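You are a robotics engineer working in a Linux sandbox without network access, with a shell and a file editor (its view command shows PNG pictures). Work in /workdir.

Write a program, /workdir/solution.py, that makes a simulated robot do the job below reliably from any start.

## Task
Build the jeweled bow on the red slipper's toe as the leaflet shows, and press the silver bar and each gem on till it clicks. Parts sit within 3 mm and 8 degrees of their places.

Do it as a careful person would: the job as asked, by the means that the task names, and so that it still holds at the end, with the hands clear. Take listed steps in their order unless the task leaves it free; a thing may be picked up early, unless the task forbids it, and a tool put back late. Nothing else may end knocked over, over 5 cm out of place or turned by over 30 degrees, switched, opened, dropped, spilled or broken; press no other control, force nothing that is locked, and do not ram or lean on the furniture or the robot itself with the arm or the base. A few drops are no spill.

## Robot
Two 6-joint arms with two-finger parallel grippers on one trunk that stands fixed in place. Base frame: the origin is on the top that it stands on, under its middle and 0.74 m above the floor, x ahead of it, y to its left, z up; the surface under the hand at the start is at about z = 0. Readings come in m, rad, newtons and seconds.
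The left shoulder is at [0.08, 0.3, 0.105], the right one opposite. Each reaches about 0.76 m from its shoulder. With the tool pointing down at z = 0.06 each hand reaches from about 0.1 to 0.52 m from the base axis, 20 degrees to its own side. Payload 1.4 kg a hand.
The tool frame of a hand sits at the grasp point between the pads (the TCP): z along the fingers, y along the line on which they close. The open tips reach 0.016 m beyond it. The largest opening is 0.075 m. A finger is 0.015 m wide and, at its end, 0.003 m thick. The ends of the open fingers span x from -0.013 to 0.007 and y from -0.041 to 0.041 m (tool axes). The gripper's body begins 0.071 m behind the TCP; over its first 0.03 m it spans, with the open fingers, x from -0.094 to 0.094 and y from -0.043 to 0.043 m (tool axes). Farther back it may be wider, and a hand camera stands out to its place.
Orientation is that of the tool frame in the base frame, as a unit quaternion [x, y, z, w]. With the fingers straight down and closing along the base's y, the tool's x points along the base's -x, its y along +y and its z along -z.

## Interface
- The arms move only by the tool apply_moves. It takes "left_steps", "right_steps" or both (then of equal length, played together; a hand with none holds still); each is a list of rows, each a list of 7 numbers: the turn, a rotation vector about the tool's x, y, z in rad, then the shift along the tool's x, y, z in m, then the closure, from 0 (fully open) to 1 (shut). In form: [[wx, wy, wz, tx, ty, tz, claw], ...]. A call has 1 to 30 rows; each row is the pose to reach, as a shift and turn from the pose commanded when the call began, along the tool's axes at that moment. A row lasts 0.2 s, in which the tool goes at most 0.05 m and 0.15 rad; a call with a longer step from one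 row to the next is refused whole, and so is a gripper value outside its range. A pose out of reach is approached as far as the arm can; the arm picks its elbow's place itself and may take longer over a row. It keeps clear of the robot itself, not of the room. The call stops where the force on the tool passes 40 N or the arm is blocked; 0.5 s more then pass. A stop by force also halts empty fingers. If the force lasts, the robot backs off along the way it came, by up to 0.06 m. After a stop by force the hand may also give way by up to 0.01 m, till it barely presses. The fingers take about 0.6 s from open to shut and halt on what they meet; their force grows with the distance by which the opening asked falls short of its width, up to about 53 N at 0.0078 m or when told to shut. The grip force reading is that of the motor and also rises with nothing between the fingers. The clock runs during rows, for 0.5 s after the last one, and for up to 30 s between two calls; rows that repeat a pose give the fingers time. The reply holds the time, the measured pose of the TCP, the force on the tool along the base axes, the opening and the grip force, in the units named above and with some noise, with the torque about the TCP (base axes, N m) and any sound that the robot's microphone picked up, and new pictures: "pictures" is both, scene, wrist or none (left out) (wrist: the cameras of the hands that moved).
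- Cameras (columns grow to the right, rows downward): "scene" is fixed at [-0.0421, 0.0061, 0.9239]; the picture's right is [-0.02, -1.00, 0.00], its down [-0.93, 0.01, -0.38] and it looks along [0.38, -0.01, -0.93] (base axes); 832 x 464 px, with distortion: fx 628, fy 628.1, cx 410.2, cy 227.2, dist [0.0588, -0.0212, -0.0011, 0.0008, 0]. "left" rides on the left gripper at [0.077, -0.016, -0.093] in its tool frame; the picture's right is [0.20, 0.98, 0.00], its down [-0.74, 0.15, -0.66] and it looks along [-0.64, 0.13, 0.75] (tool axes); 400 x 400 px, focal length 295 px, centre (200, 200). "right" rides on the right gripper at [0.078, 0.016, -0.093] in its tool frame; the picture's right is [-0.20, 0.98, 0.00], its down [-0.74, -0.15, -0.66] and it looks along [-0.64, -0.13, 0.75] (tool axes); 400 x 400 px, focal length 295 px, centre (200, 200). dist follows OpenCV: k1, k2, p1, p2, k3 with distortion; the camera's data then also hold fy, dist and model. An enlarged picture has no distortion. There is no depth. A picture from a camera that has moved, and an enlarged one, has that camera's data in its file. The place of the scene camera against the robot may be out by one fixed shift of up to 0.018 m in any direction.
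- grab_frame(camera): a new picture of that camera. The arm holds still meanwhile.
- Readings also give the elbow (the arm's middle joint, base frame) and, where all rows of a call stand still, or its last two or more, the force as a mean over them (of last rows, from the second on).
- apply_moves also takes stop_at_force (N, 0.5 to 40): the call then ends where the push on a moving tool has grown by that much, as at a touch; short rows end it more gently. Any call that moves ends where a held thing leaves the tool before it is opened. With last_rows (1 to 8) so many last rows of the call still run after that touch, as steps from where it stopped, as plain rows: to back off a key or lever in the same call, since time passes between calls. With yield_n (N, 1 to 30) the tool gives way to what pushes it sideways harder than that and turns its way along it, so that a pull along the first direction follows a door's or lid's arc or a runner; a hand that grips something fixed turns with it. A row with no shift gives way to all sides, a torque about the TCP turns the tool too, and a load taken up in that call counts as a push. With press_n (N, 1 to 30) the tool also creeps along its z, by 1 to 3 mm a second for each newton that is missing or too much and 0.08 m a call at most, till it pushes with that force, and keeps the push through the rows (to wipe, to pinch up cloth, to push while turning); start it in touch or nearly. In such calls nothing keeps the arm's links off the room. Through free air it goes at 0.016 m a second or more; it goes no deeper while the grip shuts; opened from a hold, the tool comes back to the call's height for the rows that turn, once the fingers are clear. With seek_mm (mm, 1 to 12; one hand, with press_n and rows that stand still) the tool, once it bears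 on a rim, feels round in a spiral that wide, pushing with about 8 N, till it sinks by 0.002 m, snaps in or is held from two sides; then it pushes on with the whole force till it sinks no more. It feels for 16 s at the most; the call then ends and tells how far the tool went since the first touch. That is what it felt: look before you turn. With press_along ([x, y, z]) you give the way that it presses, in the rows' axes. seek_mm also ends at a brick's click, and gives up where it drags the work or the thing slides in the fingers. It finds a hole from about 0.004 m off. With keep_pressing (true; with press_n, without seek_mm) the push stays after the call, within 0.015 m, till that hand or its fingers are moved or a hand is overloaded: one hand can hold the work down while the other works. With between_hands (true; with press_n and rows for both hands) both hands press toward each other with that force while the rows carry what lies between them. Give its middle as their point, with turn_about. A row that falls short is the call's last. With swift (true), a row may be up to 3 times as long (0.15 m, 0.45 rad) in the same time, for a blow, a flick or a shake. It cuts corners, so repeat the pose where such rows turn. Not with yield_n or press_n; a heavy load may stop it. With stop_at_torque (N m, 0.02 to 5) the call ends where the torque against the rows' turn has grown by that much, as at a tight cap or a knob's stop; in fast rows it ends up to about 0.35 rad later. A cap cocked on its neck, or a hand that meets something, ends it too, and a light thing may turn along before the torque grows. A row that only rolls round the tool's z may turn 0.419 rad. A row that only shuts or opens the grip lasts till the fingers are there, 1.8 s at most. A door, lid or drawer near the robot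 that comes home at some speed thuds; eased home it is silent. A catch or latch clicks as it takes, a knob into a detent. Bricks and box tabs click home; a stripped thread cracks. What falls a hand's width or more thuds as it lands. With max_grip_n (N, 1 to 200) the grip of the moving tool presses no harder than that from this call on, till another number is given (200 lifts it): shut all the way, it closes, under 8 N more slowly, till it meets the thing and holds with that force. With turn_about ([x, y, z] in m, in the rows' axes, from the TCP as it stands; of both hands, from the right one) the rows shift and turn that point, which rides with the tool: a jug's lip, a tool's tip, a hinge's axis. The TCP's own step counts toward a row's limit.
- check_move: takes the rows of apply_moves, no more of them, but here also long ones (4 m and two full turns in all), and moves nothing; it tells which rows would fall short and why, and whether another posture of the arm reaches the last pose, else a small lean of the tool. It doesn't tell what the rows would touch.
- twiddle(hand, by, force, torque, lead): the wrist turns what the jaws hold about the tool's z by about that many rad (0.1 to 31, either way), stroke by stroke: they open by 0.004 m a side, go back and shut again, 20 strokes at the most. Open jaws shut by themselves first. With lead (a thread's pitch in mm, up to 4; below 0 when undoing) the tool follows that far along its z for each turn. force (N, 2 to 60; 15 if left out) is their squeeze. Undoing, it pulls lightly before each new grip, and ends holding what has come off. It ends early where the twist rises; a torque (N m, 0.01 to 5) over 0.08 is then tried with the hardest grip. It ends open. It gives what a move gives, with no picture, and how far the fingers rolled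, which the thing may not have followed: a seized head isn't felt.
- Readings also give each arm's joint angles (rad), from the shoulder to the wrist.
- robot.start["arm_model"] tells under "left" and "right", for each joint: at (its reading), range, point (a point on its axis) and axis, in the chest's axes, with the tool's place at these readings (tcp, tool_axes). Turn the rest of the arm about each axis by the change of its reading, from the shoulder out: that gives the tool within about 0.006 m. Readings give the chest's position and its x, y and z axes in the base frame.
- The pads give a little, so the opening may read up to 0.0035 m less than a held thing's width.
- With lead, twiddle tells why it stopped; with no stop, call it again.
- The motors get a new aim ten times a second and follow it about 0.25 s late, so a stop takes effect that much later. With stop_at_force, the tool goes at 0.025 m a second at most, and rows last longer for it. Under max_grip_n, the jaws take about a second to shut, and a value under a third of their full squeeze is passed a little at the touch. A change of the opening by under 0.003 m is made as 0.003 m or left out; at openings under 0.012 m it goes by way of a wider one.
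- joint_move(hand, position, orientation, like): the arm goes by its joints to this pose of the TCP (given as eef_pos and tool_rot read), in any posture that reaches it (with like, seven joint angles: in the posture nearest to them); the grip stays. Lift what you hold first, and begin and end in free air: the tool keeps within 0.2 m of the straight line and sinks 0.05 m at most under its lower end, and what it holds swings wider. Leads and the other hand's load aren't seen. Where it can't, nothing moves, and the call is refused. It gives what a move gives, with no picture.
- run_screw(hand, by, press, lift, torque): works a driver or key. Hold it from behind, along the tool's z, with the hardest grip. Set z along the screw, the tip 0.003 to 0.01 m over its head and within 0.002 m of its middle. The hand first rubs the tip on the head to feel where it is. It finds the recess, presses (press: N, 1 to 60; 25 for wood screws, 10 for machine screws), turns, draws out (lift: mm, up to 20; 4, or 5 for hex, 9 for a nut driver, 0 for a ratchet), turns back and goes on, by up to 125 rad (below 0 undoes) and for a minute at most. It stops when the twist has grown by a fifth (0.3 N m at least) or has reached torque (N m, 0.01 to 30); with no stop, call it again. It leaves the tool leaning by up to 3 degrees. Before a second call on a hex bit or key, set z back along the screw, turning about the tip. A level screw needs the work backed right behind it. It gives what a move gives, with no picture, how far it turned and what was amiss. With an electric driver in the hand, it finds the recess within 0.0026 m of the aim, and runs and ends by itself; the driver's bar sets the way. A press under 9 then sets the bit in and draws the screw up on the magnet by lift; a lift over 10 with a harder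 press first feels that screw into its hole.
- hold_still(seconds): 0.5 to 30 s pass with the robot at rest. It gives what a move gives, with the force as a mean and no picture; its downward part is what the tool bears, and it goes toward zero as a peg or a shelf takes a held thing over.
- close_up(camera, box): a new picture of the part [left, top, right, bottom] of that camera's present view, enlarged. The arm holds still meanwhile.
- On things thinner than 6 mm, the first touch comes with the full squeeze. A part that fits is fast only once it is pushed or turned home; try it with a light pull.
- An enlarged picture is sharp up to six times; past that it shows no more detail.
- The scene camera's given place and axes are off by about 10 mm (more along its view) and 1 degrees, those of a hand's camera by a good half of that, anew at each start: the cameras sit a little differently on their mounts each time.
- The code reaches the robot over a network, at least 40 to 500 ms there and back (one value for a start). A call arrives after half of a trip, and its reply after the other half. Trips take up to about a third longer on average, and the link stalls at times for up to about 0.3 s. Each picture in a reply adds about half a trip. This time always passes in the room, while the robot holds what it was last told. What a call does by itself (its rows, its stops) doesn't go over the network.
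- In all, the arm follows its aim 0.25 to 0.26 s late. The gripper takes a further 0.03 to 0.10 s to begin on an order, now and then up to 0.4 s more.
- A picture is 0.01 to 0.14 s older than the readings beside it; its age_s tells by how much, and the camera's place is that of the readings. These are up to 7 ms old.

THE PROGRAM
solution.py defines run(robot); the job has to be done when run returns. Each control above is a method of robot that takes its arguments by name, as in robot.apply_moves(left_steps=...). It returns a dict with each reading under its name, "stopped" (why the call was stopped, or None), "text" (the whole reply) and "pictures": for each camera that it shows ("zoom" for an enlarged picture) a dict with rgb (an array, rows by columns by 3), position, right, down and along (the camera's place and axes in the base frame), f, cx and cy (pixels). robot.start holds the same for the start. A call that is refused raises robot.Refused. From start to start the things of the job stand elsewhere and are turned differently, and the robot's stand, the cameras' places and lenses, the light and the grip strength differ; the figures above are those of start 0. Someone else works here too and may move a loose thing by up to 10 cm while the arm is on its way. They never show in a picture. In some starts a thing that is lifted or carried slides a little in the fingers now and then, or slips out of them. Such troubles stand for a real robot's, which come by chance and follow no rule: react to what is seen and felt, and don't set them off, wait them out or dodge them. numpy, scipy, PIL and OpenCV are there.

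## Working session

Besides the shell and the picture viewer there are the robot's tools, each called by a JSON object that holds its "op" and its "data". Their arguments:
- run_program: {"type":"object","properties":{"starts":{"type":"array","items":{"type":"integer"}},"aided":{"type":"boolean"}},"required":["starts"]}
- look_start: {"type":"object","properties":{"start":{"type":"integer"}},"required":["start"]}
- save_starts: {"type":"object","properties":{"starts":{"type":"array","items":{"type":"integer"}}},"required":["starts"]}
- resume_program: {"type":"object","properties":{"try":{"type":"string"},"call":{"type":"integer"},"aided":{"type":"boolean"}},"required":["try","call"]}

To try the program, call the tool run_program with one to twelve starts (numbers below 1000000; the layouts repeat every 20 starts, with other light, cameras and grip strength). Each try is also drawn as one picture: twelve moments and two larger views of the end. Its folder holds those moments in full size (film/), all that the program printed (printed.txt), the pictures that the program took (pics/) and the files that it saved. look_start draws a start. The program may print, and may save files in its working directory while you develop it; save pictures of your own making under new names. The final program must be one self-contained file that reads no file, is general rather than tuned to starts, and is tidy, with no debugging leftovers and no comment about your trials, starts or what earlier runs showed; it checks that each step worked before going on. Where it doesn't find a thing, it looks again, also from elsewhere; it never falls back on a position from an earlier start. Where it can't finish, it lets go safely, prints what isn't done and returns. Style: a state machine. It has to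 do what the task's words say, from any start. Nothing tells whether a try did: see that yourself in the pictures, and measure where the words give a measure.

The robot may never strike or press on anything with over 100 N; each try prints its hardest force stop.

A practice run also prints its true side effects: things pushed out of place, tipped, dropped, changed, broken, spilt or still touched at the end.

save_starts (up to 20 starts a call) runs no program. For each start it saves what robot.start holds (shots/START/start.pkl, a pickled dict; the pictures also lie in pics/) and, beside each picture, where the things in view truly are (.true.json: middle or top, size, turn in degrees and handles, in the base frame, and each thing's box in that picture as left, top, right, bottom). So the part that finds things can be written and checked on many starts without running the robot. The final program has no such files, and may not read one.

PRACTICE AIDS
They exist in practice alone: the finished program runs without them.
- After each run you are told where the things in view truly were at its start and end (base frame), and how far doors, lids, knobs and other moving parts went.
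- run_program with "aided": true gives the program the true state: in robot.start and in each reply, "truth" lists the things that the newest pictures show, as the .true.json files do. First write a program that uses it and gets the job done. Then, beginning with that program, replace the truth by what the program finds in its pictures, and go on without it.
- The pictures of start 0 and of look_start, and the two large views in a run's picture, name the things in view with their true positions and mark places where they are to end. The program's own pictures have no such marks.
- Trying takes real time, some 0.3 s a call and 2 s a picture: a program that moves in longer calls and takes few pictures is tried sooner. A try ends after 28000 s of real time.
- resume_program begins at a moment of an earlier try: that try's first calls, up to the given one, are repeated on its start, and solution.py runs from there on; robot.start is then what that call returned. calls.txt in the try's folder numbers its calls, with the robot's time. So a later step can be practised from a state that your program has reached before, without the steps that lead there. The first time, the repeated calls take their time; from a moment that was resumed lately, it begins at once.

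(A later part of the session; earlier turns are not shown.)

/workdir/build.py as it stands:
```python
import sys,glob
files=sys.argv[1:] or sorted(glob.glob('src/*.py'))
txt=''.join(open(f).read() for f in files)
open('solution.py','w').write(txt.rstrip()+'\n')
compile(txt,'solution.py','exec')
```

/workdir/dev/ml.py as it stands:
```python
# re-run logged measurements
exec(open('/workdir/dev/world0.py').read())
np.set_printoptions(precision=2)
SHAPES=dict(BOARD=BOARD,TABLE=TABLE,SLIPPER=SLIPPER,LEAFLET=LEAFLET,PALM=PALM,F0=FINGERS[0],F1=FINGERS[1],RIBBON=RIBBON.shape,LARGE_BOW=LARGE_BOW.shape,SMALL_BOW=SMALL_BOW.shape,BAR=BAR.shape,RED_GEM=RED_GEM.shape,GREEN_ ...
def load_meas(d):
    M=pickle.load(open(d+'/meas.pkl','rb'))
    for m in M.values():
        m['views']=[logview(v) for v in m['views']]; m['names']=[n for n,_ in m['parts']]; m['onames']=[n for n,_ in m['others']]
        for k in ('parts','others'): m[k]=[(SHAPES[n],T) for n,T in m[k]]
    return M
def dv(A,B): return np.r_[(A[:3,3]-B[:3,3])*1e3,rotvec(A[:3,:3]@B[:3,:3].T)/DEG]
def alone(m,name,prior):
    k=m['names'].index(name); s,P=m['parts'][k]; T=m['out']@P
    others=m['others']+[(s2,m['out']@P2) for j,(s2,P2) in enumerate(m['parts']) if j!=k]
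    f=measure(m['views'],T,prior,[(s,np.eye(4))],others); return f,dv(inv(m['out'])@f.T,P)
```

```bash
cd /workdir && cat src/j_job.py dev/hook.py dev/ed.py
```

```text
# ---------------------------------------------------------------- the job

RINGS = (0.0007, 0.0015, 0.0023, 0.0031)
ATTEMPTS = 3
SETBACKS = 10


class Job:
    """The state machine. Each state is a method that returns the next state."""

    def __init__(self, robot):
        self.robot, self.world, self.arms = robot, World(), []
        self.step = self.setbacks = self.attempt = self.ring = 0
        self.thing = self.plan = self.origin = self.scene = None
        self.lookouts, self.blanks = None, []

    def run(self):
        state = self.survey
        while state:
            try:
                state = state()
            except (Trouble, self.robot.Refused) as trouble:
                print(f"Setback: {trouble}")
                self.setbacks += 1
                state = None if state == self.finish else self.recover if self.setbacks <= SETBACKS else self.finish
        for kind, _, _ in STEPS[self.step:]:
            print(f"Not done: the {kind.name} is not fitted")

    # ----- looking about

    def overview(self, corners=None):
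        """A picture of the scene camera: all of it, or the part that shows these points."""
        size = self.robot.start["pictures"]["scene"]["rgb"].shape[1::-1]
        box = [0, 0, *size]
        if corners is not None:
            uv = np.clip(self.scene.project(carry(self.scene.board, corners)), 0, size)
            box = [int(v) for v in (*uv.min(0), *uv.max(0))]
        view = View(self.robot.close_up(camera="scene", box=box)["pictures"]["zoom"])
        if corners is not None:
            view.set_white(self.scene.white)
        return view

    def notice(self, view, T, hand=(), searching=False):
        """Takes note of the loose things in a picture that are lost or only roughly known."""
        world = self.world
        for kind in (RED_GEM, GREEN_GEM, BLUE_GEM):
            vague = [t for t in world.things if t.kind is kind and not t.sure and not t.seated]
            for X in spot_gems(view, T, world, kind, vague, searching) if vague else []:
                near = [t for t in vague if t.T is not None and np.linalg.norm(t.middle() - X) < 0.025]
                lost = [t for t in vague if t.T is None and not self.blank(X)]
                for gem in (near + lost)[:1]:
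                    gem.guess(frame(None, X - kind.shape.middle))
                    vague.remove(gem)
        for thing in world.things:
            if thing.T is None and not thing.kind.gem:
                found = [P for P in spot_parts(view, T, world, thing, hand) if not self.blank(P[:3, 3])]
                thing.guess(found[0] if found else None)

    def blank(self, X):
        return any(np.linalg.norm((X - spot)[:2]) < 0.012 for spot in self.blanks)

    def use(self, arm):
        """Gets the other arm out of the way; an arm that is used for the first time finds its bearings."""
        arm.other.park()
        if arm.ready:
            return
        arm.find_fingers()
        side, seen, last = np.sign(arm.foot()[1]), 0, None
        for x, y in [(-0.06, 0.1), (-0.04, -0.1), (-0.06, 0.2), (0.04, 0.22), (-0.1, 0.26), (0.04, 0.1)]:
            X = np.array([x, y * side, 0.015])
            found = vantage(arm, X, 0.26, last) if seen < 2 else None
            if found:
                seen += arm.look(arm.travel(found[1], 0.05, pictures="wrist")).located
                last = unit(X - arm.camera()[:3, 3])
        if not seen:
            raise Trouble(f"the {arm.side} camera does not show the board")
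        arm.ready = True

    def watch(self, X, distance, unlike=None, thing=None):
        """Brings the handier camera to the point X and takes a picture."""
        found = {arm: vantage(arm, X, distance, unlike, thing) for arm in self.arms}
        cost = {arm: v[0] + 6 * np.linalg.norm(X - arm.foot()) + 2 * (not arm.ready) for arm, v in found.items() if v}
        if not cost:
            raise Trouble("no camera gets near enough")
        arm = min(cost, key=cost.get)
        self.use(arm)
        pose = (vantage(arm, X, distance, unlike, thing) or found[arm])[1]
        return arm, arm.look(arm.travel(pose, 0.05, pictures="wrist"), [thing])

    def size_up(self, arm, view):
        """Measures the thing whose turn it is; tells whether it is in view."""
        found = (see_gem if self.thing.kind.gem else see_part)(arm, view, self.thing)
        self.thing.sure = found
        if found:
            self.notice(view, inv(arm.camera()), arm.hand())
        return found

    def find_grip(self, arm, near):
        """Measures how the held thing sits, allowing more if it seems to have slid."""
        fit = see_held(arm, near, (0.7, 2, 0.7), (1.0, 0.3, 0.7))
        if fit.share < 0.75:
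            fit = max(fit, see_held(arm, near, (3, 8, 2), (3, 0.5, 3)), key=lambda f: f.share)
        if fit.share < 0.45:
            raise Trouble(f"the {arm.held.kind.name} is not in the hand as it should be")
        arm.grip = fit.T

    def find_stack(self, arm, near):
        """Measures where the slipper stands; tells whether enough of it is in view."""
        for turn, shift in ((0.8, 1.5), (3, 5)):
            fit = see_stack(arm, near, turn, shift)
            if fit.merit > 0.5:
                self.world.move_stack(fit.T)
                return True
        return False

    def stack_picture(self, arm, view):
        X = grid([-0.03, 0.015], [-0.05, 0.05], [0, 0.025]) * (1 if crown(self.world) else 0.5)
        return arm.close_up(view, carry(inv(arm.camera()) @ self.world.plate, X), 1.1)

    def goal(self, above):
        """The hand's pose that puts the held thing so far above its seat."""
        return lifted(self.world.seat(self.step) @ self.plan.turn @ inv(self.plan.arm.grip), above)

    def offset(self):
        """Where the held thing is, from its seat."""
        return (self.plan.arm.pose() @ self.plan.arm.grip - self.world.seat(self.step))[:3, 3]

    def way(self):
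        """The direction to press in: down, and inward near the bar's ends so that the slipper stays upright."""
        return unit(self.world.plate[:3, :3] @ [0, -STEPS[self.step][1] / 250, -1])

    # ----- states

    def survey(self):
        """Finds the board, the leaflet and the gems, and draws the arms back."""
        world, view = self.world, self.overview()
        fit = find_board(view, [(BOARD, np.eye(4))] + world.stack() + world.loose())
        if fit.share < 0.4:
            raise Trouble("the board is not in view")
        self.scene, view.board, board = view, fit.T, view.pose @ fit.T
        world.base = inv(flat(*board[:2, 3], 0, yaw_of(board)))
        world.leaflet = find_leaflet(view, fit.T, world.fixed() + world.stack() + world.loose()).T
        left, right = self.arms = [Arm(self.robot, side, world) for side in ("left", "right")]
        left.other, right.other = right, left
        for arm in self.arms:
            arm.white = view.white
            arm.go(arm.sweep([arm.aimed(), arm.rest]))
        self.notice(self.overview(grid([-0.2, 0.2], [-0.36, 0.36], [0])), self.scene.board)
        return self.inspect

    def inspect(self):
        """Measures where the slipper stands."""
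        last = None
        for _ in range(3):
            arm, view = self.watch(self.world.plate[:3, 3], 0.17, last)
            if self.find_stack(arm, self.stack_picture(arm, view)):
                return self.choose
            last = unit(self.world.plate[:3, 3] - arm.camera()[:3, 3])
        raise Trouble("the slipper is not in view")

    def choose(self):
        if self.step == len(STEPS):
            return self.finish
        kind = STEPS[self.step][0]
        known = [t for t in self.world.things if t.kind is kind and not t.seated and t.T is not None]
        if not known:
            return self.search
        self.thing = self.thing if self.thing in known else known[0]
        return self.think if self.thing.sure or not (kind.gem or self.setbacks) else self.locate

    def search(self):
        """Takes one more picture in search of a lost part: first from above, then by the hands' cameras."""
        if self.lookouts is None:
            spots = grid([-0.17, -0.06, 0.06], np.arange(-0.36, 0.37, 0.12), [0.012])
            last = np.zeros(3) if self.origin is None else self.origin[:3, 3]
            self.lookouts = list(spots[np.argsort(-np.linalg.norm(spots - last, axis=1))])
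            for arm in self.arms:
                arm.park()
            self.notice(self.overview(grid([-0.26, 0.2], [-0.44, 0.44], [0])), self.scene.board, searching=True)
        elif self.lookouts:
            X = self.lookouts.pop()
            if any(vantage(arm, X, 0.24) for arm in self.arms):
                arm, view = self.watch(X, 0.24)
                self.notice(view, inv(arm.camera()), arm.hand(), searching=True)
        else:
            print(f"The {STEPS[self.step][0].name} is nowhere to be seen")
            return self.finish
        return self.choose

    def locate(self):
        """Measures the part from near by; if it does not plainly stand level, from two sides."""
        thing, last, found = self.thing, None, False
        self.origin = thing.T
        for _ in range(2):
            arm, view = self.watch(thing.middle(), 0.17 if thing.kind.gem else 0.2, last, thing)
            before, last = thing.T, unit(thing.middle() - arm.camera()[:3, 3])
            if not self.size_up(arm, view):
                thing.T = before
            elif thing.level and tilt_of(thing.T) < DEG:
                found = True
                break
            found |= thing.sure
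        if not found:
            self.blanks.append(thing.middle())
            thing.guess(None)
            return self.choose
        self.lookouts, self.blanks, thing.sure = None, [], True
        return self.think

    def think(self):
        self.plan = plan_move(self.world, self.arms, self.thing, self.world.seat(self.step))
        self.use(self.plan.arm)
        return self.approach

    def approach(self):
        """Goes over the part and makes sure that it still lies as planned."""
        thing, arm, grasp, before = self.thing, self.plan.arm, self.plan.grasp, self.thing.T
        view = arm.look(arm.travel(lifted(before @ grasp.T, HOVER), grasp.opening, pictures="wrist"), [thing])
        if not self.size_up(arm, view):
            thing.T = before
            raise Trouble(f"the {thing.kind.name} is not where it was")
        thing.T = min((thing.T @ turn for turn in thing.kind.symmetries), key=lambda T: apart(before, T)[1])
        moved, turned = apart(before @ grasp.T, thing.T @ grasp.T)
        if moved > 0.005 or turned > 17 * DEG or self.plan.rest is None and not thing.level:
            self.setbacks += 0.5
            return self.think if self.setbacks <= SETBACKS else self.finish
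        return self.pick

    def pick(self):
        thing, arm, grasp = self.thing, self.plan.arm, self.plan.grasp
        goal = thing.T @ grasp.T
        arm.settle(goal, touching=True)
        arm.set_fingers(0)
        if abs(arm.width + 0.0013 - grasp.width) > 0.0025:
            raise Trouble(f"the hand did not get the {thing.kind.name}")
        slip = unstep(inv(arm.pose()) @ goal) * [0, 1, 0, 1, 0, 1]
        arm.held, arm.grip, self.origin, self.attempt = thing, step(slip) @ inv(grasp.T), thing.T, 0
        thing.guess(None)
        arm.line(lifted(goal, HOVER))
        return self.bring if self.plan.rest is None else self.set_down

    def set_down(self):
        """Puts the held part down, to take it anew."""
        thing, arm, rest = self.thing, self.plan.arm, self.plan.rest
        view = arm.look(arm.travel(lifted(rest @ inv(arm.grip), HOVER), pictures="wrist"))
        fit = see_held(arm, framed(arm, view, thing), (1, 4, 1), (1.5, 0.3, 1.5))
        goal, arm.grip = rest @ inv(arm.grip), fit.T if fit.share > 0.5 else arm.grip
        lowest = lambda T: carry(T, thing.shape.points)[:, 2].min()
        arm.settle(lifted(goal, lowest(rest) - lowest(goal @ arm.grip) - 0.001), touching=True)
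        arm.set_fingers(self.plan.grasp.opening)
        thing.guess(arm.pose() @ arm.grip)
        arm.held = None
        arm.line(lifted(goal, HOVER))
        self.setbacks += 0.5
        return self.locate if self.setbacks <= SETBACKS else self.finish

    def bring(self):
        self.plan.arm.travel(self.goal(self.thing.kind.depth + 0.022))
        return self.align

    def align(self):
        """Measures part and seat in one view, and brings the one just over the other."""
        thing, arm, kind = self.thing, self.plan.arm, self.thing.kind
        view = arm.look(arm.settle(self.goal(kind.depth + 0.007), pictures="wrist"))
        near = framed(arm, view, thing)
        self.find_grip(arm, near)
        if kind.gem and not self.find_stack(arm, self.stack_picture(arm, view)):
            raise Trouble("the silver bar is not in view")
        if kind is BAR:
            self.find_stack(arm, near)
        for _ in range(2):
            arm.settle(self.goal(kind.depth + 0.002))
            if np.linalg.norm(self.offset()[:2]) < 0.001:
                break
        self.ring, arm.clicked = 0, False
        return self.insert

    def insert(self):
        """Feels for the pins or the socket with a light touch, in ever wider rings."""
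        arm, kind = self.plan.arm, self.thing.kind
        arm.feel(self.goal(kind.depth), arm.grip[:3, 3], RINGS[self.ring])
        self.ring += 1
        sunk, last = kind.depth - self.offset()[2], self.ring == len(RINGS)
        if kind.clicks and (kind.gem or last or sunk > 0.0012) and sunk > -0.003:
            return self.press
        if not kind.clicks and sunk > 0.002:
            return self.lower
        return self.retry if last or sunk < -0.003 else self.insert

    def lower(self):
        """Slides the part down the pins."""
        self.world.move_stack(shifted(self.world.plate, self.offset() * [0.6, 0.6, 0]))
        self.plan.arm.settle(self.goal(-0.001), touching=True)
        return self.release if self.offset()[2] < 0.004 else self.retry

    def press(self):
        arm, kind = self.plan.arm, self.thing.kind
        arm.press(arm.grip[:3, 3], self.way())
        if arm.clicked:
            return self.release
        if self.ring < len(RINGS) - kind.gem:
            return self.insert
        return self.release if kind.gem and self.attempt and self.offset()[2] < kind.depth else self.retry

    def retry(self):
        arm, kind = self.plan.arm, self.thing.kind
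        arm.line(lifted(arm.pose(), kind.depth + 0.012 - self.offset()[2]), pace=0.004)
        self.attempt += 1
        if self.attempt == ATTEMPTS:
            raise Trouble(f"the {kind.name} does not go into its seat")
        return self.align

    def release(self):
        thing, arm = self.thing, self.plan.arm
        arm.set_fingers(self.plan.grasp.width + 0.008)
        thing.T, arm.held = self.world.seat(self.step) @ self.plan.turn, None
        arm.line(self.goal(thing.kind.depth + 0.022))
        return self.advance if arm.clicked else self.check

    def check(self):
        """Looks whether a part that was let go without a click lies in its seat."""
        thing, arm, seat = self.thing, self.plan.arm, self.thing.T
        view = arm.look(arm.settle(self.goal(thing.kind.depth + 0.025), opening=0.06, pictures="wrist"))
        near = self.stack_picture(arm, view)
        if thing.kind.clicks:
            thing.T = lifted(seat, 0.001)
            self.find_stack(arm, near)
            fit = see_thing(arm, near, thing, 2, (1, 1, 0.5))
            if fit.merit > 0.4 and np.linalg.norm((fit.T - self.world.seat(self.step))[:2, 3]) < 0.002:
                return self.tamp
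        else:
            thing.seated = True
            thing.seated = self.find_stack(arm, near)
            if thing.seated:
                return self.advance
        thing.guess(lifted(seat, thing.kind.depth / 2))
        raise Trouble(f"the {thing.kind.name} does not lie in its seat")

    def tamp(self):
        """Presses a part that lies in its seat from above, with the shut fingertips."""
        thing, arm = self.thing, self.plan.arm
        R = self.goal(0)[:3, :3]
        tip = np.array([np.clip(-R[2, 0] / 0.1, -1, 1) * 0.005, 0, TIP])
        top = carry(self.world.seat(self.step), [0, 0, thing.shape.high[2] if thing.kind.gem else 0.0055])
        goal = frame(R, top - R @ tip)
        arm.line(lifted(goal, 0.018))
        arm.set_fingers(0)
        arm.settle(lifted(goal, 0.007))
        arm.settle(lifted(goal, -0.001), pace=0.002, touching=True)
        arm.press(tip, self.way())
        arm.line(lifted(goal, 0.025))
        if not arm.clicked:
            raise Trouble(f"the {thing.kind.name} does not click")
        return self.advance

    def advance(self):
        self.thing.T, self.thing.seated = self.world.seat(self.step) @ self.plan.turn, True
        self.step, self.setbacks, self.thing = self.step + 1, 0, None
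        return self.choose

    def recover(self):
        """Gets the hands clear after a setback, and has the part put down or looked for anew."""
        if not self.arms:
            return self.survey
        thing, world = self.thing, self.world
        for arm in self.arms:
            if arm.held:
                arm.set_fingers(0)
            if arm.held and arm.width < self.plan.grasp.width / 2:
                T = arm.pose() @ arm.grip
                thing.guess(flat(*T[:2, 3], world.floor(T[:3, 3], world.scene())[0], yaw_of(T)))
                arm.held = None
                if self.plan.rest is None and np.linalg.norm(self.offset()[:2]) < 0.004:
                    thing.T, arm.clicked = world.seat(self.step) @ self.plan.turn, False
                    arm.line(self.goal(thing.kind.depth + 0.022))
                    return self.check
            elif not arm.held and arm.width > 0.004 > arm.opening:
                arm.set_fingers(min(arm.width + 0.01, OPENING))
            if arm.clearance([arm.q])[0] < 0.008:
                arm.line(lifted(arm.pose(), HOVER))
            if arm.held:
                self.plan = plan_shift(world, [arm], thing, {arm: [(0, self.plan.grasp)]}, [arm])
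                return self.set_down
        if thing:
            thing.sure = False
        return self.choose

    def finish(self):
        """Puts down anything still held and draws the hands back."""
        for arm in self.arms:
            if arm.held:
                self.plan.rest = self.origin
                self.set_down()
            arm.park()


def run(robot):
    Job(robot).run()

# ---- dev hooks
import pickle, time, sys, traceback
from PIL import Image
np.set_printoptions(precision=2,suppress=True,linewidth=200)
LOG=[]; COUNT=[0]; OUT=open('trace.txt','w'); JOB=[None]; TRUTH={}; NCALL=[0]; NOW=[0]; NPIC=[0]
def say(*a):
    print(*a,file=OUT,flush=True)
def pose(x,y,z,yaw=0,lean=0,roll=0):
    return flat(x,y,z,yaw*DEG)@frame(DOWN)@step([roll*DEG,lean*DEG,0,0,0,0])
def vec(T):
    x=unstep(T); return np.r_[x[3:]*1e3,x[:3]/DEG]
def dv(A,B):
    return np.r_[(A[:3,3]-B[:3,3])*1e3,rotvec(A[:3,:3]@B[:3,:3].T)/DEG]
def save():
    pickle.dump(LOG,open('log.pkl','wb')); pickle.dump(MEAS,open('meas.pkl','wb'))
def overlay(fit,tag):
    ims=[]
    for l in fit.outlines:
        im=cv2.resize(np.clip(l.view.rgb,0,255).astype(np.uint8),None,fx=1.5,fy=1.5,interpolation=cv2.INTER_CUBIC)
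        for p,g in zip(l.edge-l.n*l.miss[:,None],l.good): cv2.circle(im,tuple(np.round((p+.5)*1.5-.5).astype(int)),1,(0,255,0) if g else (255,0,255),-1)
        ims.append(im)
    COUNT[0]+=1; keep_measure(tag)
    if not ims: ims=[np.clip(LAST[1][0][0].rgb,0,255).astype(np.uint8)]
    Image.fromarray(np.hstack(ims)).save('o%03d_%s.jpg'%(COUNT[0],tag),quality=85)
    return COUNT[0]
_measure=measure
LAST=[None]
def measure(*a,**k):
    f=_measure(*a,**k); LAST[0]=f; LAST[1:]=[a,k,f.T.copy()]; return f
NAMES={id(v):k for k,v in dict(BOARD=BOARD,TABLE=TABLE,SLIPPER=SLIPPER,LEAFLET=LEAFLET,PALM=PALM,F0=FINGERS[0],F1=FINGERS[1],RIBBON=RIBBON.shape,LARGE_BOW=LARGE_BOW.shape,SMALL_BOW=SMALL_BOW.shape,BAR=BAR.shape,RED_GEM=RED_GEM.shape,GREEN_GEM=GREEN_GEM.shape,BLUE_GEM=BLUE_GEM.shape).items()}
MEAS={}
def keep_measure(tag):
    a,k,out=LAST[1:]; nm=lambda L:[(NAMES[id(s)],T) for s,T in L]
    MEAS[COUNT[0]]=dict(tag=tag,views=[dict(rgb=v.rgb.astype(np.uint8),f=v.f,centre=v.centre,white=v.white) for v in a[0]],T=a[1],prior=a[2],parts=nm(a[3]),others=nm(a[4]) if len(a)>4 else [],k=k,out=out,
        cams={x.side:x.camera() for x in JOB[0].arms},things=[(t.T,t.sure,t.seated) for t in JOB[0].world.things],plate=JOB[0].world.plate,leaflet=JOB[0].world.leaflet)
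_look=Arm.look
def look(self,*a,**k):
    before=self.pose(); v=_look(self,*a,**k); f=LAST[0]; after=self.pose()
    say('   look o%03d %s %.2f %d'%(overlay(f,'look'),self.side,f.share,f.points),'moved',dv(after,before),'' if v.located else 'NOT LOCATED')
    return v
Arm.look=look
_see_thing=see_thing
_hunt_part=hunt_part; HUNT=[0]
def hunt_part(*a):
    HUNT[0]=1; t=time.process_time(); f=_hunt_part(*a); HUNT[0]=0; say('   hunt %.2f %d'%(f.share,f.points),vec(f.T),'%.1fs'%(time.process_time()-t)); return f
def see_thing(arm,view,thing,*a,**k):
    f=_see_thing(arm,view,thing,*a,**k)
    if HUNT[0]: return f
    say('   thing o%03d %s %.2f %d'%(overlay(f,'thing'),thing.kind.name,f.share,f.points),'moved',dv(f.T,thing.T),'at',carry(f.T,thing.shape.middle)*1e3,'tilt %.0f yaw %.0f'%(tilt_of(f.T)/DEG,yaw_of(f.T)/DEG)); return f
_see_held=see_held
def see_held(arm,*a,**k):
    f=_see_held(arm,*a,**k); say('   held o%03d %.2f %d'%(overlay(f,'held'),f.share,f.points),'moved',dv(f.T,arm.grip),'at',f.T[:3,3]*1e3); return f
_see_stack=see_stack
def see_stack(arm,*a,**k):
    f=_see_stack(arm,*a,**k); say('   stack o%03d %.2f %d'%(overlay(f,'stack'),f.share,f.points),'plate',vec(f.T)[[0,1,5]]); return f
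_gem_pose=gem_pose
def gem_pose(gem,sights):
    T,miss=_gem_pose(gem,sights); say('   gem_pose',gem.kind.name,len(sights),'mid',carry(T,gem.shape.middle)*1e3,'tilt %.0f'%(tilt_of(T)/DEG),'az %.0f'%(np.arctan2(T[1,2],T[0,2])/DEG),'miss %.2f'%miss); return T,miss
_plan_move=plan_move
def plan_move(world,arms,thing,seat):
    t=time.process_time(); p=_plan_move(world,arms,thing,seat); T=thing.T@p.grasp.T
    say('   plan %s cost %.1f'%(p.arm.side,p.cost),'tool x',T[:3,0],'z',T[:3,2],'open %.0f'%(p.grasp.opening*1e3),'seat x %s'%(seat@p.turn@p.grasp.T)[:3,0] if p.rest is None else 'rest %s tilt %.0f'%(p.rest[:3,3]*1e3,tilt_of(p.rest)/DEG),'%.1fs'%(time.process_time()-t)); return p
def _wrap_move(name):
    f=getattr(Arm,name)
    def g(self,T,*a,**k):
        r=f(self,T,*a,**k); say('   %s #%d %s to'%(name,NCALL[0],self.side[0]),T[:3,3]*1e3,'off',dv(self.pose(),T),'F',self.force,'w %.1f'%(self.width*1e3),r['stopped'] or ''); return r
    setattr(Arm,name,g)
for _n in ('travel','line','settle'): _wrap_move(_n)
_play=Arm.play; PRESSING=[None]
def play(self,*a,**k):
    r=_play(self,*a,**k)
    if PRESSING[0] is not None: say('     push #%d'%NCALL[0],dv(self.pose(),PRESSING[0]),'F',self.force,'w %.1f'%(self.width*1e3),r['stopped'] or '',r.get('heard') or '')
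    elif r.get('heard') or r['stopped']: say('   #%d HEARD'%NCALL[0],r.get('heard'),'STOPPED',r['stopped'],'w %.1f'%(self.width*1e3))
    return r
Arm.play=play
_press=Arm.press
def press(self,*a):
    PRESSING[0]=self.pose()
    try: return _press(self,*a)
    finally: PRESSING[0]=None
Arm.press=press
_feel=Arm.feel
def feel(self,T,X,r):
    _feel(self,T,X,r); say('   feel #%d r %.1f'%(NCALL[0],r*1e3),dv(self.pose(),T),'F',self.force)
Arm.feel=feel
_notice=Job.notice
def notice(self,*a,**k):
    before=[t.T is None for t in self.world.things]; _notice(self,*a,**k)
    for t,b in zip(self.world.things,before):
        if b and t.T is not None: say('   noticed',t.kind.name,t.middle()*1e3)
Job.notice=notice
class Spy:
    def __init__(self,robot): self._r=robot; self.start=robot.start; self.Refused=robot.Refused
    def __getattr__(self,name):
        f=getattr(self._r,name)
        def g(**k):
            NCALL[0]+=1
            r=f(**k); e=dict(call=name,args=k,n=NCALL[0],reply={a:b for a,b in r.items() if a!='pictures'})
            J=JOB[0]; NOW[0]=r.get('t',NOW[0]); NPIC[0]+=len(r.get('pictures') or {})
            if J and J.arms: e['aim']={a.side:a.aim for a in J.arms}
            LOG.append(e)
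            if 'short' in r.get('text',''): say('   #%d SHORT'%NCALL[0],[l for l in r['text'].split('\n') if 'short' in l])
            return r
        return g
def _wrap_state(name):
    f=getattr(Job,name)
    def g(self,*a,**k):
        if name not in('choose','advance'): say('%s step %d #%d t %.0f'%(name.upper(),self.step,NCALL[0],NOW[0]))
        try: return f(self,*a,**k)
        except Exception as e:
            say('  !!',repr(e))
            if not isinstance(e,Trouble): say(traceback.format_exc())
            raise
    g.__name__=name
    setattr(Job,name,g)
for _n in 'survey inspect choose search locate think approach pick set_down bring align insert lower press retry release check tamp advance recover finish'.split():
    if hasattr(Job,_n): _wrap_state(_n)
def run(robot):
    J=JOB[0]=Job(Spy(robot)); t0=time.time()
    try: J.run()
    finally:
        for t in J.world.things: say(t.kind.name,t.seated,None if t.T is None else t.middle()*1e3)
        say('END step',J.step,'calls',NCALL[0],'pics',NPIC[0],'t',NOW[0],'cpu %.0f'%time.process_time(),'real %.0f'%(time.time()-t0)); save()
def sub(p,a,b,cnt=1):
    p='/workdir/'+p; s=open(p).read(); assert a in s,(p,a); open(p,'w').write(s.replace(a,b,cnt))
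def cut(p,a,b,new):
    p='/workdir/'+p; s=open(p).read(); i=s.index(a); j=s.index(b,i) if b else len(s); open(p,'w').write(s[:i]+new+s[j:])
```

```bash
cd /workdir && python3 build.py src/*.py dev/hook.py && python3 -c "import solution" ; rm -f trace.txt
```

```text
(no output)
```

{"op": "run_program", "data": {"starts": [9], "aided": true}}

```text
start 9: the program ran to its end; ended at 156 s after 65 calls; force stops 0; side effects: none; picture: runs/016_start9/film.png
truly, at the start (base frame, m): ribbon tail piece middle [0.295, 0.385, 0.023], turned -90.0 degrees; large bow middle [0.425, 0.45, 0.024], turned -90.0 degrees; small bow middle [0.435, 0.07, 0.023], turned -90.0 degrees; setting bar middle [0.31, 0.48, 0.024], turned 0.0 degrees; square gem middle [0.341, 0.157, 0.021], turned -26.0 degrees; round gem middle [0.292, -0.012, 0.018], turned 65.0 degrees; round gem middle [0.285, 0.173, 0.018], turned 119.0 degrees; round gem middle [0.369, 0.347, 0.018], turned 110.0 degrees; flat glitter slipper middle [0.36, 0.26, 0.048], turned -90.0 degrees; bow work board middle [0.36, 0.26, 0.014], turned -90.0 degrees; bow leaflet middle [0.619, 0.347, 0.133], turned -90.0 degrees
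truly, at the end (base frame, m): ribbon tail piece middle [0.278, 0.26, 0.065], turned -90.0 degrees; large bow middle [0.298, 0.261, 0.071], turned -90.0 degrees; small bow middle [0.435, 0.07, 0.023], turned -90.0 degrees; setting bar middle [0.31, 0.48, 0.024], turned 0.0 degrees; square gem middle [0.341, 0.157, 0.021], turned -26.0 degrees; round gem middle [0.285, 0.173, 0.018], turned 119.0 degrees; round gem middle [0.369, 0.347, 0.018], turned 110.0 degrees; flat glitter slipper middle [0.36, 0.26, 0.048], turned -90.0 degrees; bow work board middle [0.36, 0.26, 0.014], turned -90.0 degrees; bow leaflet middle [0.619, 0.347, 0.133], turned -90.0 degrees
Setback: the left arm has no free way
Setback: the left arm has no free way
Setback: the left arm has no free way
Setback: the left arm has no free way
Setback: the left arm has no free way
Setback: the left arm has no free way
Setback: the left arm has no free way
Setback: the left arm has no free way
Setback: the left arm has no free way
Setback: the left arm has no free way
Setback: the left arm has no free way
Not done: the small bow is not fitted
Not done: the silver bar is not fitted
Not done: the red gem is not fitted
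Not done: the green gem is not fitted
Not done: the green gem is not fitted
Not done: the blue gem is not fitted
Not done: the blue gem is not fitted
```

```bash
cd /workdir && cut -c1-190 runs/016_start9/trace.txt | head -120
```

```text
SURVEY step 0 #0 t 0
   noticed red gem [ -21.27 -101.62   20.9 ]
   noticed green gem [-76.68 -87.05  17.6 ]
   noticed blue gem [ 7.3  87.68 17.6 ]
INSPECT step 0 #4 t 6
   travel #7 l to [-71.04  70.66 160.54] off [-1.26  0.47 -0.78 -0.77  0.2   1.1 ] F [ 1.   0.7 -0.4] w 50.2 
   look o001 left 0.96 240 moved [-2.86 13.91  1.05 -0.58  1.58 -2.69] 
   travel #8 l to [-131.69 -105.78  132.15] off [-0.69  0.95  0.36  0.39  0.66 -0.5 ] F [2.6 0.2 1.8] w 50.2 
   look o002 left 0.80 201 moved [ 1.45 -0.28 -1.53  1.22 -0.41  0.1 ] 
   travel #9 l to [-82.69 -38.05 111.09] off [-1.65 -0.64 -1.27 -0.83 -0.04  0.19] F [-0.9 -0.4 -0.2] w 50.2 
   look o003 left 0.98 244 moved [ 0.08 -0.85 -0.51  0.02 -0.24 -0.23] 
   stack o004 0.96 237 plate [-61.72  -0.08   0.1 ]
THINK step 0 #10 t 29
   plan left cost 0.0 tool x [-1.  0.  0.] z [ 0.  0. -1.] open 44 seat x [-1. -0.  0.] 0.0s
APPROACH step 0 #10 t 29
   travel #12 l to [-40.  125.   66.8] off [-3.99 -2.86  0.53  0.21  0.81 -0.67] F [-2.4 -2.5 -0.2] w 44.2 
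   look o005 left 0.96 176 moved [-0.99  0.26  1.73 -0.11 -0.23  0.16] 
   thing o006 ribbon 0.83 151 moved [-0.59  0.02 -0.01 -0.01 -0.03  0.01] at [-65.59 125.01  22.48] tilt 0 yaw 0
PICK step 0 #13 t 38
   settle #14 l to [-40.59 125.02  36.79] off [ 0.03  0.   -0.   -0.04 -0.    0.16] F [ 0.3  0.5 -0.2] w 44.2 
   line #16 l to [-40.59 125.02  66.79] off [-1.54 -0.5  -6.12 -0.28  0.67  0.09] F [ 0.  -0.1 -1.7] w 32.8 
BRING step 0 #16 t 46
   travel #17 l to [-56.59  -0.07 122.8 ] off [-0.95  1.92  0.01 -0.19 -0.38 -0.2 ] F [-3.5  1.4 -2.9] w 32.8 
ALIGN step 0 #17 t 49
   settle #18 l to [-56.59  -0.07 107.8 ] off [-1.14 -0.07 -0.78 -0.12  0.25 -0.04] F [-0.8  0.1 -0.5] w 32.8 
   look o007 left 0.98 244 moved [-0.48  0.76  0.52  0.1   0.06  0.  ] 
   held o008 0.89 158 moved [-0.41  0.    0.37  0.63 -0.88  0.26] at [ 4.72  0.   17.16]
   settle #20 l to [-56.73  -0.24 103.09] off [-0.04 -0.71  0.52 -0.07  0.   -0.08] F [1.6 0.6 1.1] w 32.8 
INSERT step 0 #20 t 56
   feel #21 r 0.7 [ 0.78  0.37 -5.24  0.14  0.45 -0.19] F [-1.8 -0.9  0.1]
LOWER step 0 #21 t 59
   settle #22 l to [-56.35   0.02  78.09] off [-0.04 -0.01  1.23 -0.31  0.11  0.04] F [-0.4 -0.1  1.1] w 32.8 
RELEASE step 0 #22 t 62
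   line #24 l to [-56.35   0.02 123.09] off [-0.14  0.07 -5.21 -0.14  0.88  0.05] F [-0.2 -0.2 -3.7] w 41.8 
CHECK step 0 #24 t 65
   settle #25 l to [-56.35   0.02 126.09] off [ 0.21  0.32 -0.58  0.04  0.12 -0.19] F [-0.3 -0.4 -0.8] w 59.8 
   look o009 left 0.94 234 moved [-0.09 -0.14 -0.04 -0.04  0.01 -0.05] 
   stack o010 0.91 144 plate [-62.06  -0.12   0.34]
THINK step 1 #26 t 67
   plan left cost 0.0 tool x [-0. -1.  0.] z [ 0.  0. -1.] open 36 seat x [ 0.01 -1.    0.  ] 0.0s
APPROACH step 1 #26 t 67
   travel #27 l to [ 65.  190.   66.8] off [ 0.71 -0.63  6.85  0.72 -0.64 -0.94] F [ 0.6 -0.7  2. ] w 35.8 
   look o011 left 1.00 198 moved [ 0.48  0.41  0.14 -0.01 -0.08  0.13] 
   thing o012 large bow 0.95 229 moved [ 0.02  0.06 -0.    0.03  0.01 -0.08] at [ 65.02 190.06  23.5 ] tilt 0 yaw -0
PICK step 1 #28 t 74
   settle #29 l to [ 65.02 190.05  36.8 ] off [ 0.43  0.68  0.81 -0.   -0.05  0.02] F [1.6 0.6 0.4] w 35.8 
   line #31 l to [ 65.02 190.05  66.8 ] off [-0.93 -0.08 -8.92 -0.5   0.84  0.01] F [-0.3  0.2 -2.3] w 25.1 
BRING step 1 #31 t 81
   travel #32 l to [-62.06   0.4  123.5 ] off [ 4.33  0.97  0.41 -0.12 -0.21  0.16] F [1.9 1.6 0.9] w 25.1 
ALIGN step 1 #32 t 84
   settle #33 l to [-62.06   0.4  108.5 ] off [ 0.47  0.75 -0.21  0.08 -0.1   0.08] F [-0.4  0.2  0.1] w 25.1 
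   look o013 left 0.86 50 moved [-0.14  0.28 -0.19  0.09 -0.05 -0.09] 
   held o014 0.98 167 moved [-0.28  0.2   0.25 -0.31  0.02 -0.13] at [ 0.23  0.2  17.75]
   settle #35 l to [-61.96   0.12 103.75] off [-0.6   0.3  -0.24 -0.01  0.17  0.05] F [-1.4  0.9 -1.6] w 25.1 
INSERT step 1 #35 t 90
   feel #36 r 0.7 [-0.9   0.91 -5.27  0.55  0.73 -0.36] F [ 0.4 -0.5 -0.1]
LOWER step 1 #36 t 93
   settle #37 l to [-62.63   0.76  83.75] off [ 0.18  0.07  0.65 -0.01  0.    0.05] F [-0.7 -0.2 -0.3] w 25.1 
RELEASE step 1 #37 t 96
   line #39 l to [-62.63   0.76 123.75] off [ 0.55  0.22 -4.05 -0.02  0.62  0.04] F [-0.2  0.9 -1.9] w 34.1 
CHECK step 1 #39 t 99
   settle #40 l to [-62.63   0.76 126.75] off [ 0.18 -0.25  0.13 -0.01  0.01 -0.04] F [-0.4  0.3 -0.8] w 60.1 
   look o015 left 0.99 121 moved [ 0.05  0.15 -0.01  0.02 -0.01  0.01] 
   stack o016 0.98 212 plate [-61.74   0.91   0.32]
THINK step 2 #41 t 102
   plan left cost 0.1 tool x [-0.  1.  0.] z [ 0.  0. -1.] open 34 seat x [-0.01  1.    0.  ] 0.0s
APPROACH step 2 #41 t 102
  !! Trouble('the left arm has no free way')
RECOVER step 2 #41 t 102
LOCATE step 2 #41 t 102
   travel #42 l to [  81.9  -157.7   108.75] off [-2.4   5.27  2.09  0.67 -0.41  0.1 ] F [-5.6  1.8 -1.1] w 50.2 
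   look o017 left 0.98 245 moved [ 0.48  1.22 -0.53  0.02  0.11  0.1 ] 
   thing o018 small bow 0.56 141 moved [ 0.2  -0.63 -0.   -0.02  0.01 -0.01] at [  75.2  -190.63   23.  ] tilt 0 yaw -0
   hunt 0.65 123 [  75.17 -191.82   26.31   -2.71    3.91   -0.1 ] 0.7s
   thing o019 small bow 0.66 165 moved [ 0.24  0.35 -0.43 -0.7  -2.21  0.27] at [  75.49 -191.3    28.88] tilt 4 yaw 0
   thing o020 small bow 0.56 141 moved [-0.2   0.84 -0.   -0.01  0.01 -0.05] at [  75.2  -190.64   23.  ] tilt 0 yaw -0
   travel #44 l to [  42.19 -220.79  109.29] off [ 1.03  0.64  3.66 -0.98 -0.14  0.72] F [-4.   4.7 -2.6] w 50.2 
   look o021 left 0.99 247 moved [-0.99  0.61 -1.96  0.02  0.15 -0.11] 
   thing o022 small bow 0.92 219 moved [-0.94  0.91 -5.53  2.86 -1.57 -0.35] at [  74.47 -190.54   23.35] tilt 1 yaw -0
   thing o023 small bow 0.90 215 moved [ 0.39  0.34 -0.08 -0.19 -0.02  0.26] at [  74.85 -190.22   22.92] tilt 0 yaw -0
THINK step 2 #45 t 112
   plan left cost 0.0 tool x [ 0.  1. -0.] z [ 0. -0. -1.] open 34 seat x [-0.01  1.    0.  ] 0.0s
APPROACH step 2 #45 t 112
  !! Trouble('the left arm has no free way')
RECOVER step 2 #45 t 112
LOCATE step 2 #45 t 112
   travel #46 l to [  79.08 -173.07  113.1 ] off [-2.5  -1.66  2.5   0.52 -0.96 -1.11] F [-3.8  0.4 -0.7] w 50.2 
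   look o024 left 0.95 238 moved [ 0.92  0.21  0.4   0.13  0.16 -0.03] 
   thing o025 small bow 0.72 179 moved [ 0.17 -0.34 -0.06 -0.07  0.   -0.02] at [  75.02 -190.55   22.85] tilt 0 yaw -0
THINK step 2 #47 t 120
   plan left cost 0.0 tool x [ 0.  1. -0.] z [ 0. -0. -1.] open 34 seat x [-0.01  1.    0.  ] 0.0s
APPROACH step 2 #47 t 120
  !! Trouble('the left arm has no free way')
RECOVER step 2 #47 t 120
LOCATE step 2 #47 t 120
   travel #48 l to [  79.25 -173.41  113.04] off [-0.62 -0.28  3.14  0.44 -0.67 -0.65] F [-2.3 -0.2  0.3] w 50.2 
   look o026 left 0.96 241 moved [-0.01  0.01  0.11 -0.02  0.04 -0.01] 
   thing o027 small bow 0.67 168 moved [ 0.09 -0.07 -0.03 -0.05  0.01  0.11] at [  75.12 -190.62   22.82] tilt 0 yaw 0
THINK step 2 #49 t 122
   plan left cost 0.0 tool x [-0.    1.   -0.01] z [ 0.   -0.01 -1.  ] open 34 seat x [-0.01  1.    0.  ] 0.0s
APPROACH step 2 #49 t 122
  !! Trouble('the left arm has no free way')
RECOVER step 2 #49 t 122
LOCATE step 2 #49 t 122
   travel #50 l to [  79.35 -173.48  113.01] off [-0.63 -0.1   3.28  0.42 -0.63 -0.67] F [-1.8 -0.5 -0.3] w 50.2 
   look o028 left 0.95 237 moved [-0.    0.01  0.03 -0.01  0.02  0.01] 
   thing o029 small bow 0.68 170 moved [-0.01  0.   -0.02 -0.03  0.01 -0.05] at [  75.1  -190.62   22.81] tilt 0 yaw 0
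THINK step 2 #51 t 125
   plan left cost 0.0 tool x [-0.    1.   -0.01] z [ 0.   -0.01 -1.  ] open 34 seat x [-0.01  1.    0.  ] 0.0s
APPROACH step 2 #51 t 125
  !! Trouble('the left arm has no free way')
RECOVER step 2 #51 t 125
LOCATE step 2 #51 t 125
   travel #52 l to [  79.33 -173.47  112.99] off [-0.52  0.01  3.22  0.41 -0.61 -0.66] F [-3.3 -0.2 -0.6] w 50.2 
   look o030 left 0.98 244 moved [ 0.01  0.    0.04 -0.01  0.01  0.01] 
   thing o031 small bow 0.70 175 moved [ 0.   -0.02 -0.02 -0.03  0.   -0.07] at [  75.1  -190.64   22.79] tilt 0 yaw -0
THINK step 2 #53 t 128
   plan left cost 0.0 tool x [ 0.    1.   -0.01] z [ 0.   -0.01 -1.  ] open 34 seat x [-0.01  1.    0.  ] 0.0s
APPROACH step 2 #53 t 128
  !! Trouble('the left arm has no free way')
```

```bash
cd /workdir && ls runs/016_start9 | head -20; ls runs/016_start9/pics | head -30; head -20 runs/016_start9/calls.txt | cut -c1-150; cat runs/016_start9/pics/$(ls runs/016_start9/pics | grep json | sed -n 6p); tail -3 runs/016_start9/trace.txt; df -h /workdir | tail -1; nproc; cat build.py; cat dev/t11.py | head -40
```

```text
calls.txt
film
film.png
log.pkl
meas.pkl
o001_look.jpg
o002_look.jpg
o003_look.jpg
o004_stack.jpg
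o005_look.jpg
o006_thing.jpg
o007_look.jpg
o008_held.jpg
o009_look.jpg
o010_stack.jpg
o011_look.jpg
o012_thing.jpg
o013_look.jpg
o014_held.jpg
o015_look.jpg
000_left.json
000_left.png
000_right.json
000_right.png
000_scene.json
000_scene.png
001_zoom.json
001_zoom.png
005_zoom.json
005_zoom.png
006_left.json
006_left.png
007_left.json
007_left.png
008_left.json
008_left.png
010_left.json
010_left.png
012_left.json
012_left.png
014_zoom.json
014_zoom.png
017_left.json
017_left.png
018_zoom.json
018_zoom.png
025_left.json
025_left.png
026_zoom.json
026_zoom.png
1 0.1 s close_up
2 3.8 s apply_moves
3 5.8 s apply_moves
4 5.9 s close_up
5 7.5 s apply_moves
6 9.4 s apply_moves
7 15.4 s apply_moves
8 22.4 s apply_moves
9 29.1 s apply_moves
10 29.4 s close_up
11 36.4 s apply_moves
12 38.4 s apply_moves
13 38.8 s close_up
14 42.8 s apply_moves
15 44.0 s apply_moves
16 45.6 s apply_moves
17 49.3 s apply_moves
18 52.5 s apply_moves
19 52.8 s close_up
20 55.8 s apply_moves
{"position": [0.2203, 0.2804, 0.2735], "right": [-0.2013, 0.9787, -0.0405], "down": [0.6328, 0.1615, 0.7572], "along": [0.7477, 0.1269, -0.6519], "f": 294.6, "cx": 200.0, "cy": 200.0, "age_s": 0.025}blue gem False [ 7.3  87.68 17.6 ]
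blue gem False None
END step 2 calls 65 pics 42 t 155.8 cpu 27 real 172
/dev/vda        252G  2.0G   80G   3% /
2
import sys,glob
files=sys.argv[1:] or sorted(glob.glob('src/*.py'))
txt=''.join(open(f).read() for f in files)
open('solution.py','w').write(txt.rstrip()+'\n')
compile(txt,'solution.py','exec')
# offline test of part finding on logged pictures
exec(open('/workdir/dev/ml.py').read())
import time
class FakeArm:
    def __init__(s,m,w,side='left'):
        s.cam=m['cams'][side]; s.world=w; s.h=[(sh,T) for (sh,T),n in zip(m['others'],m['onames']) if n in('F0','F1','PALM')]; s.held=None; s.v=m['views'][0]
    def camera(s): return s.cam
    def hand(s): return s.h
    def around(s,without=()): return [(sh,inv(s.cam)@P) for sh,P in s.world.scene(without)]+s.h
    def close_up(s,view,X,margin): return view
def world_of(m):
    w=World(); w.plate=m['plate']; w.leaflet=m['leaflet']
    for t,(T,sure,seated) in zip(w.things,m['things']): t.T,t.sure,t.seated=T,sure,seated
    return w
if __name__=='__main__':
    M=load_meas('runs/015_start9'); ims=[]
    for n in (38,41,44,46,58,61,64):
        m=M[n]; w=world_of(m); a=FakeArm(m,w); th=w.things[3]; th.guess(th.T); t=time.time()
        print(n,[(P[:2,3]*1e3).round().tolist()+[round(yaw_of(P)/DEG)] for P in spot_parts(a.v,inv(a.cam),w,th,a.h)],end=' ')
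        ok=see_part(a,a.v,th); f=see_thing(a,a.v,th,.1,.1)
        print(ok,th.level,'%.2f %d'%(f.share,f.points),th.middle()*1e3,'rot',rotvec(flat(0,0,0,-yaw_of(th.T))[:3,:3]@th.T[:3,:3])/DEG,'yaw %.0f'%(yaw_of(th.T)/DEG),'%.1fs'%(time.time()-t)); ims.append(draw(a.v,f.outlines,1))
    sheet(ims,4)
```

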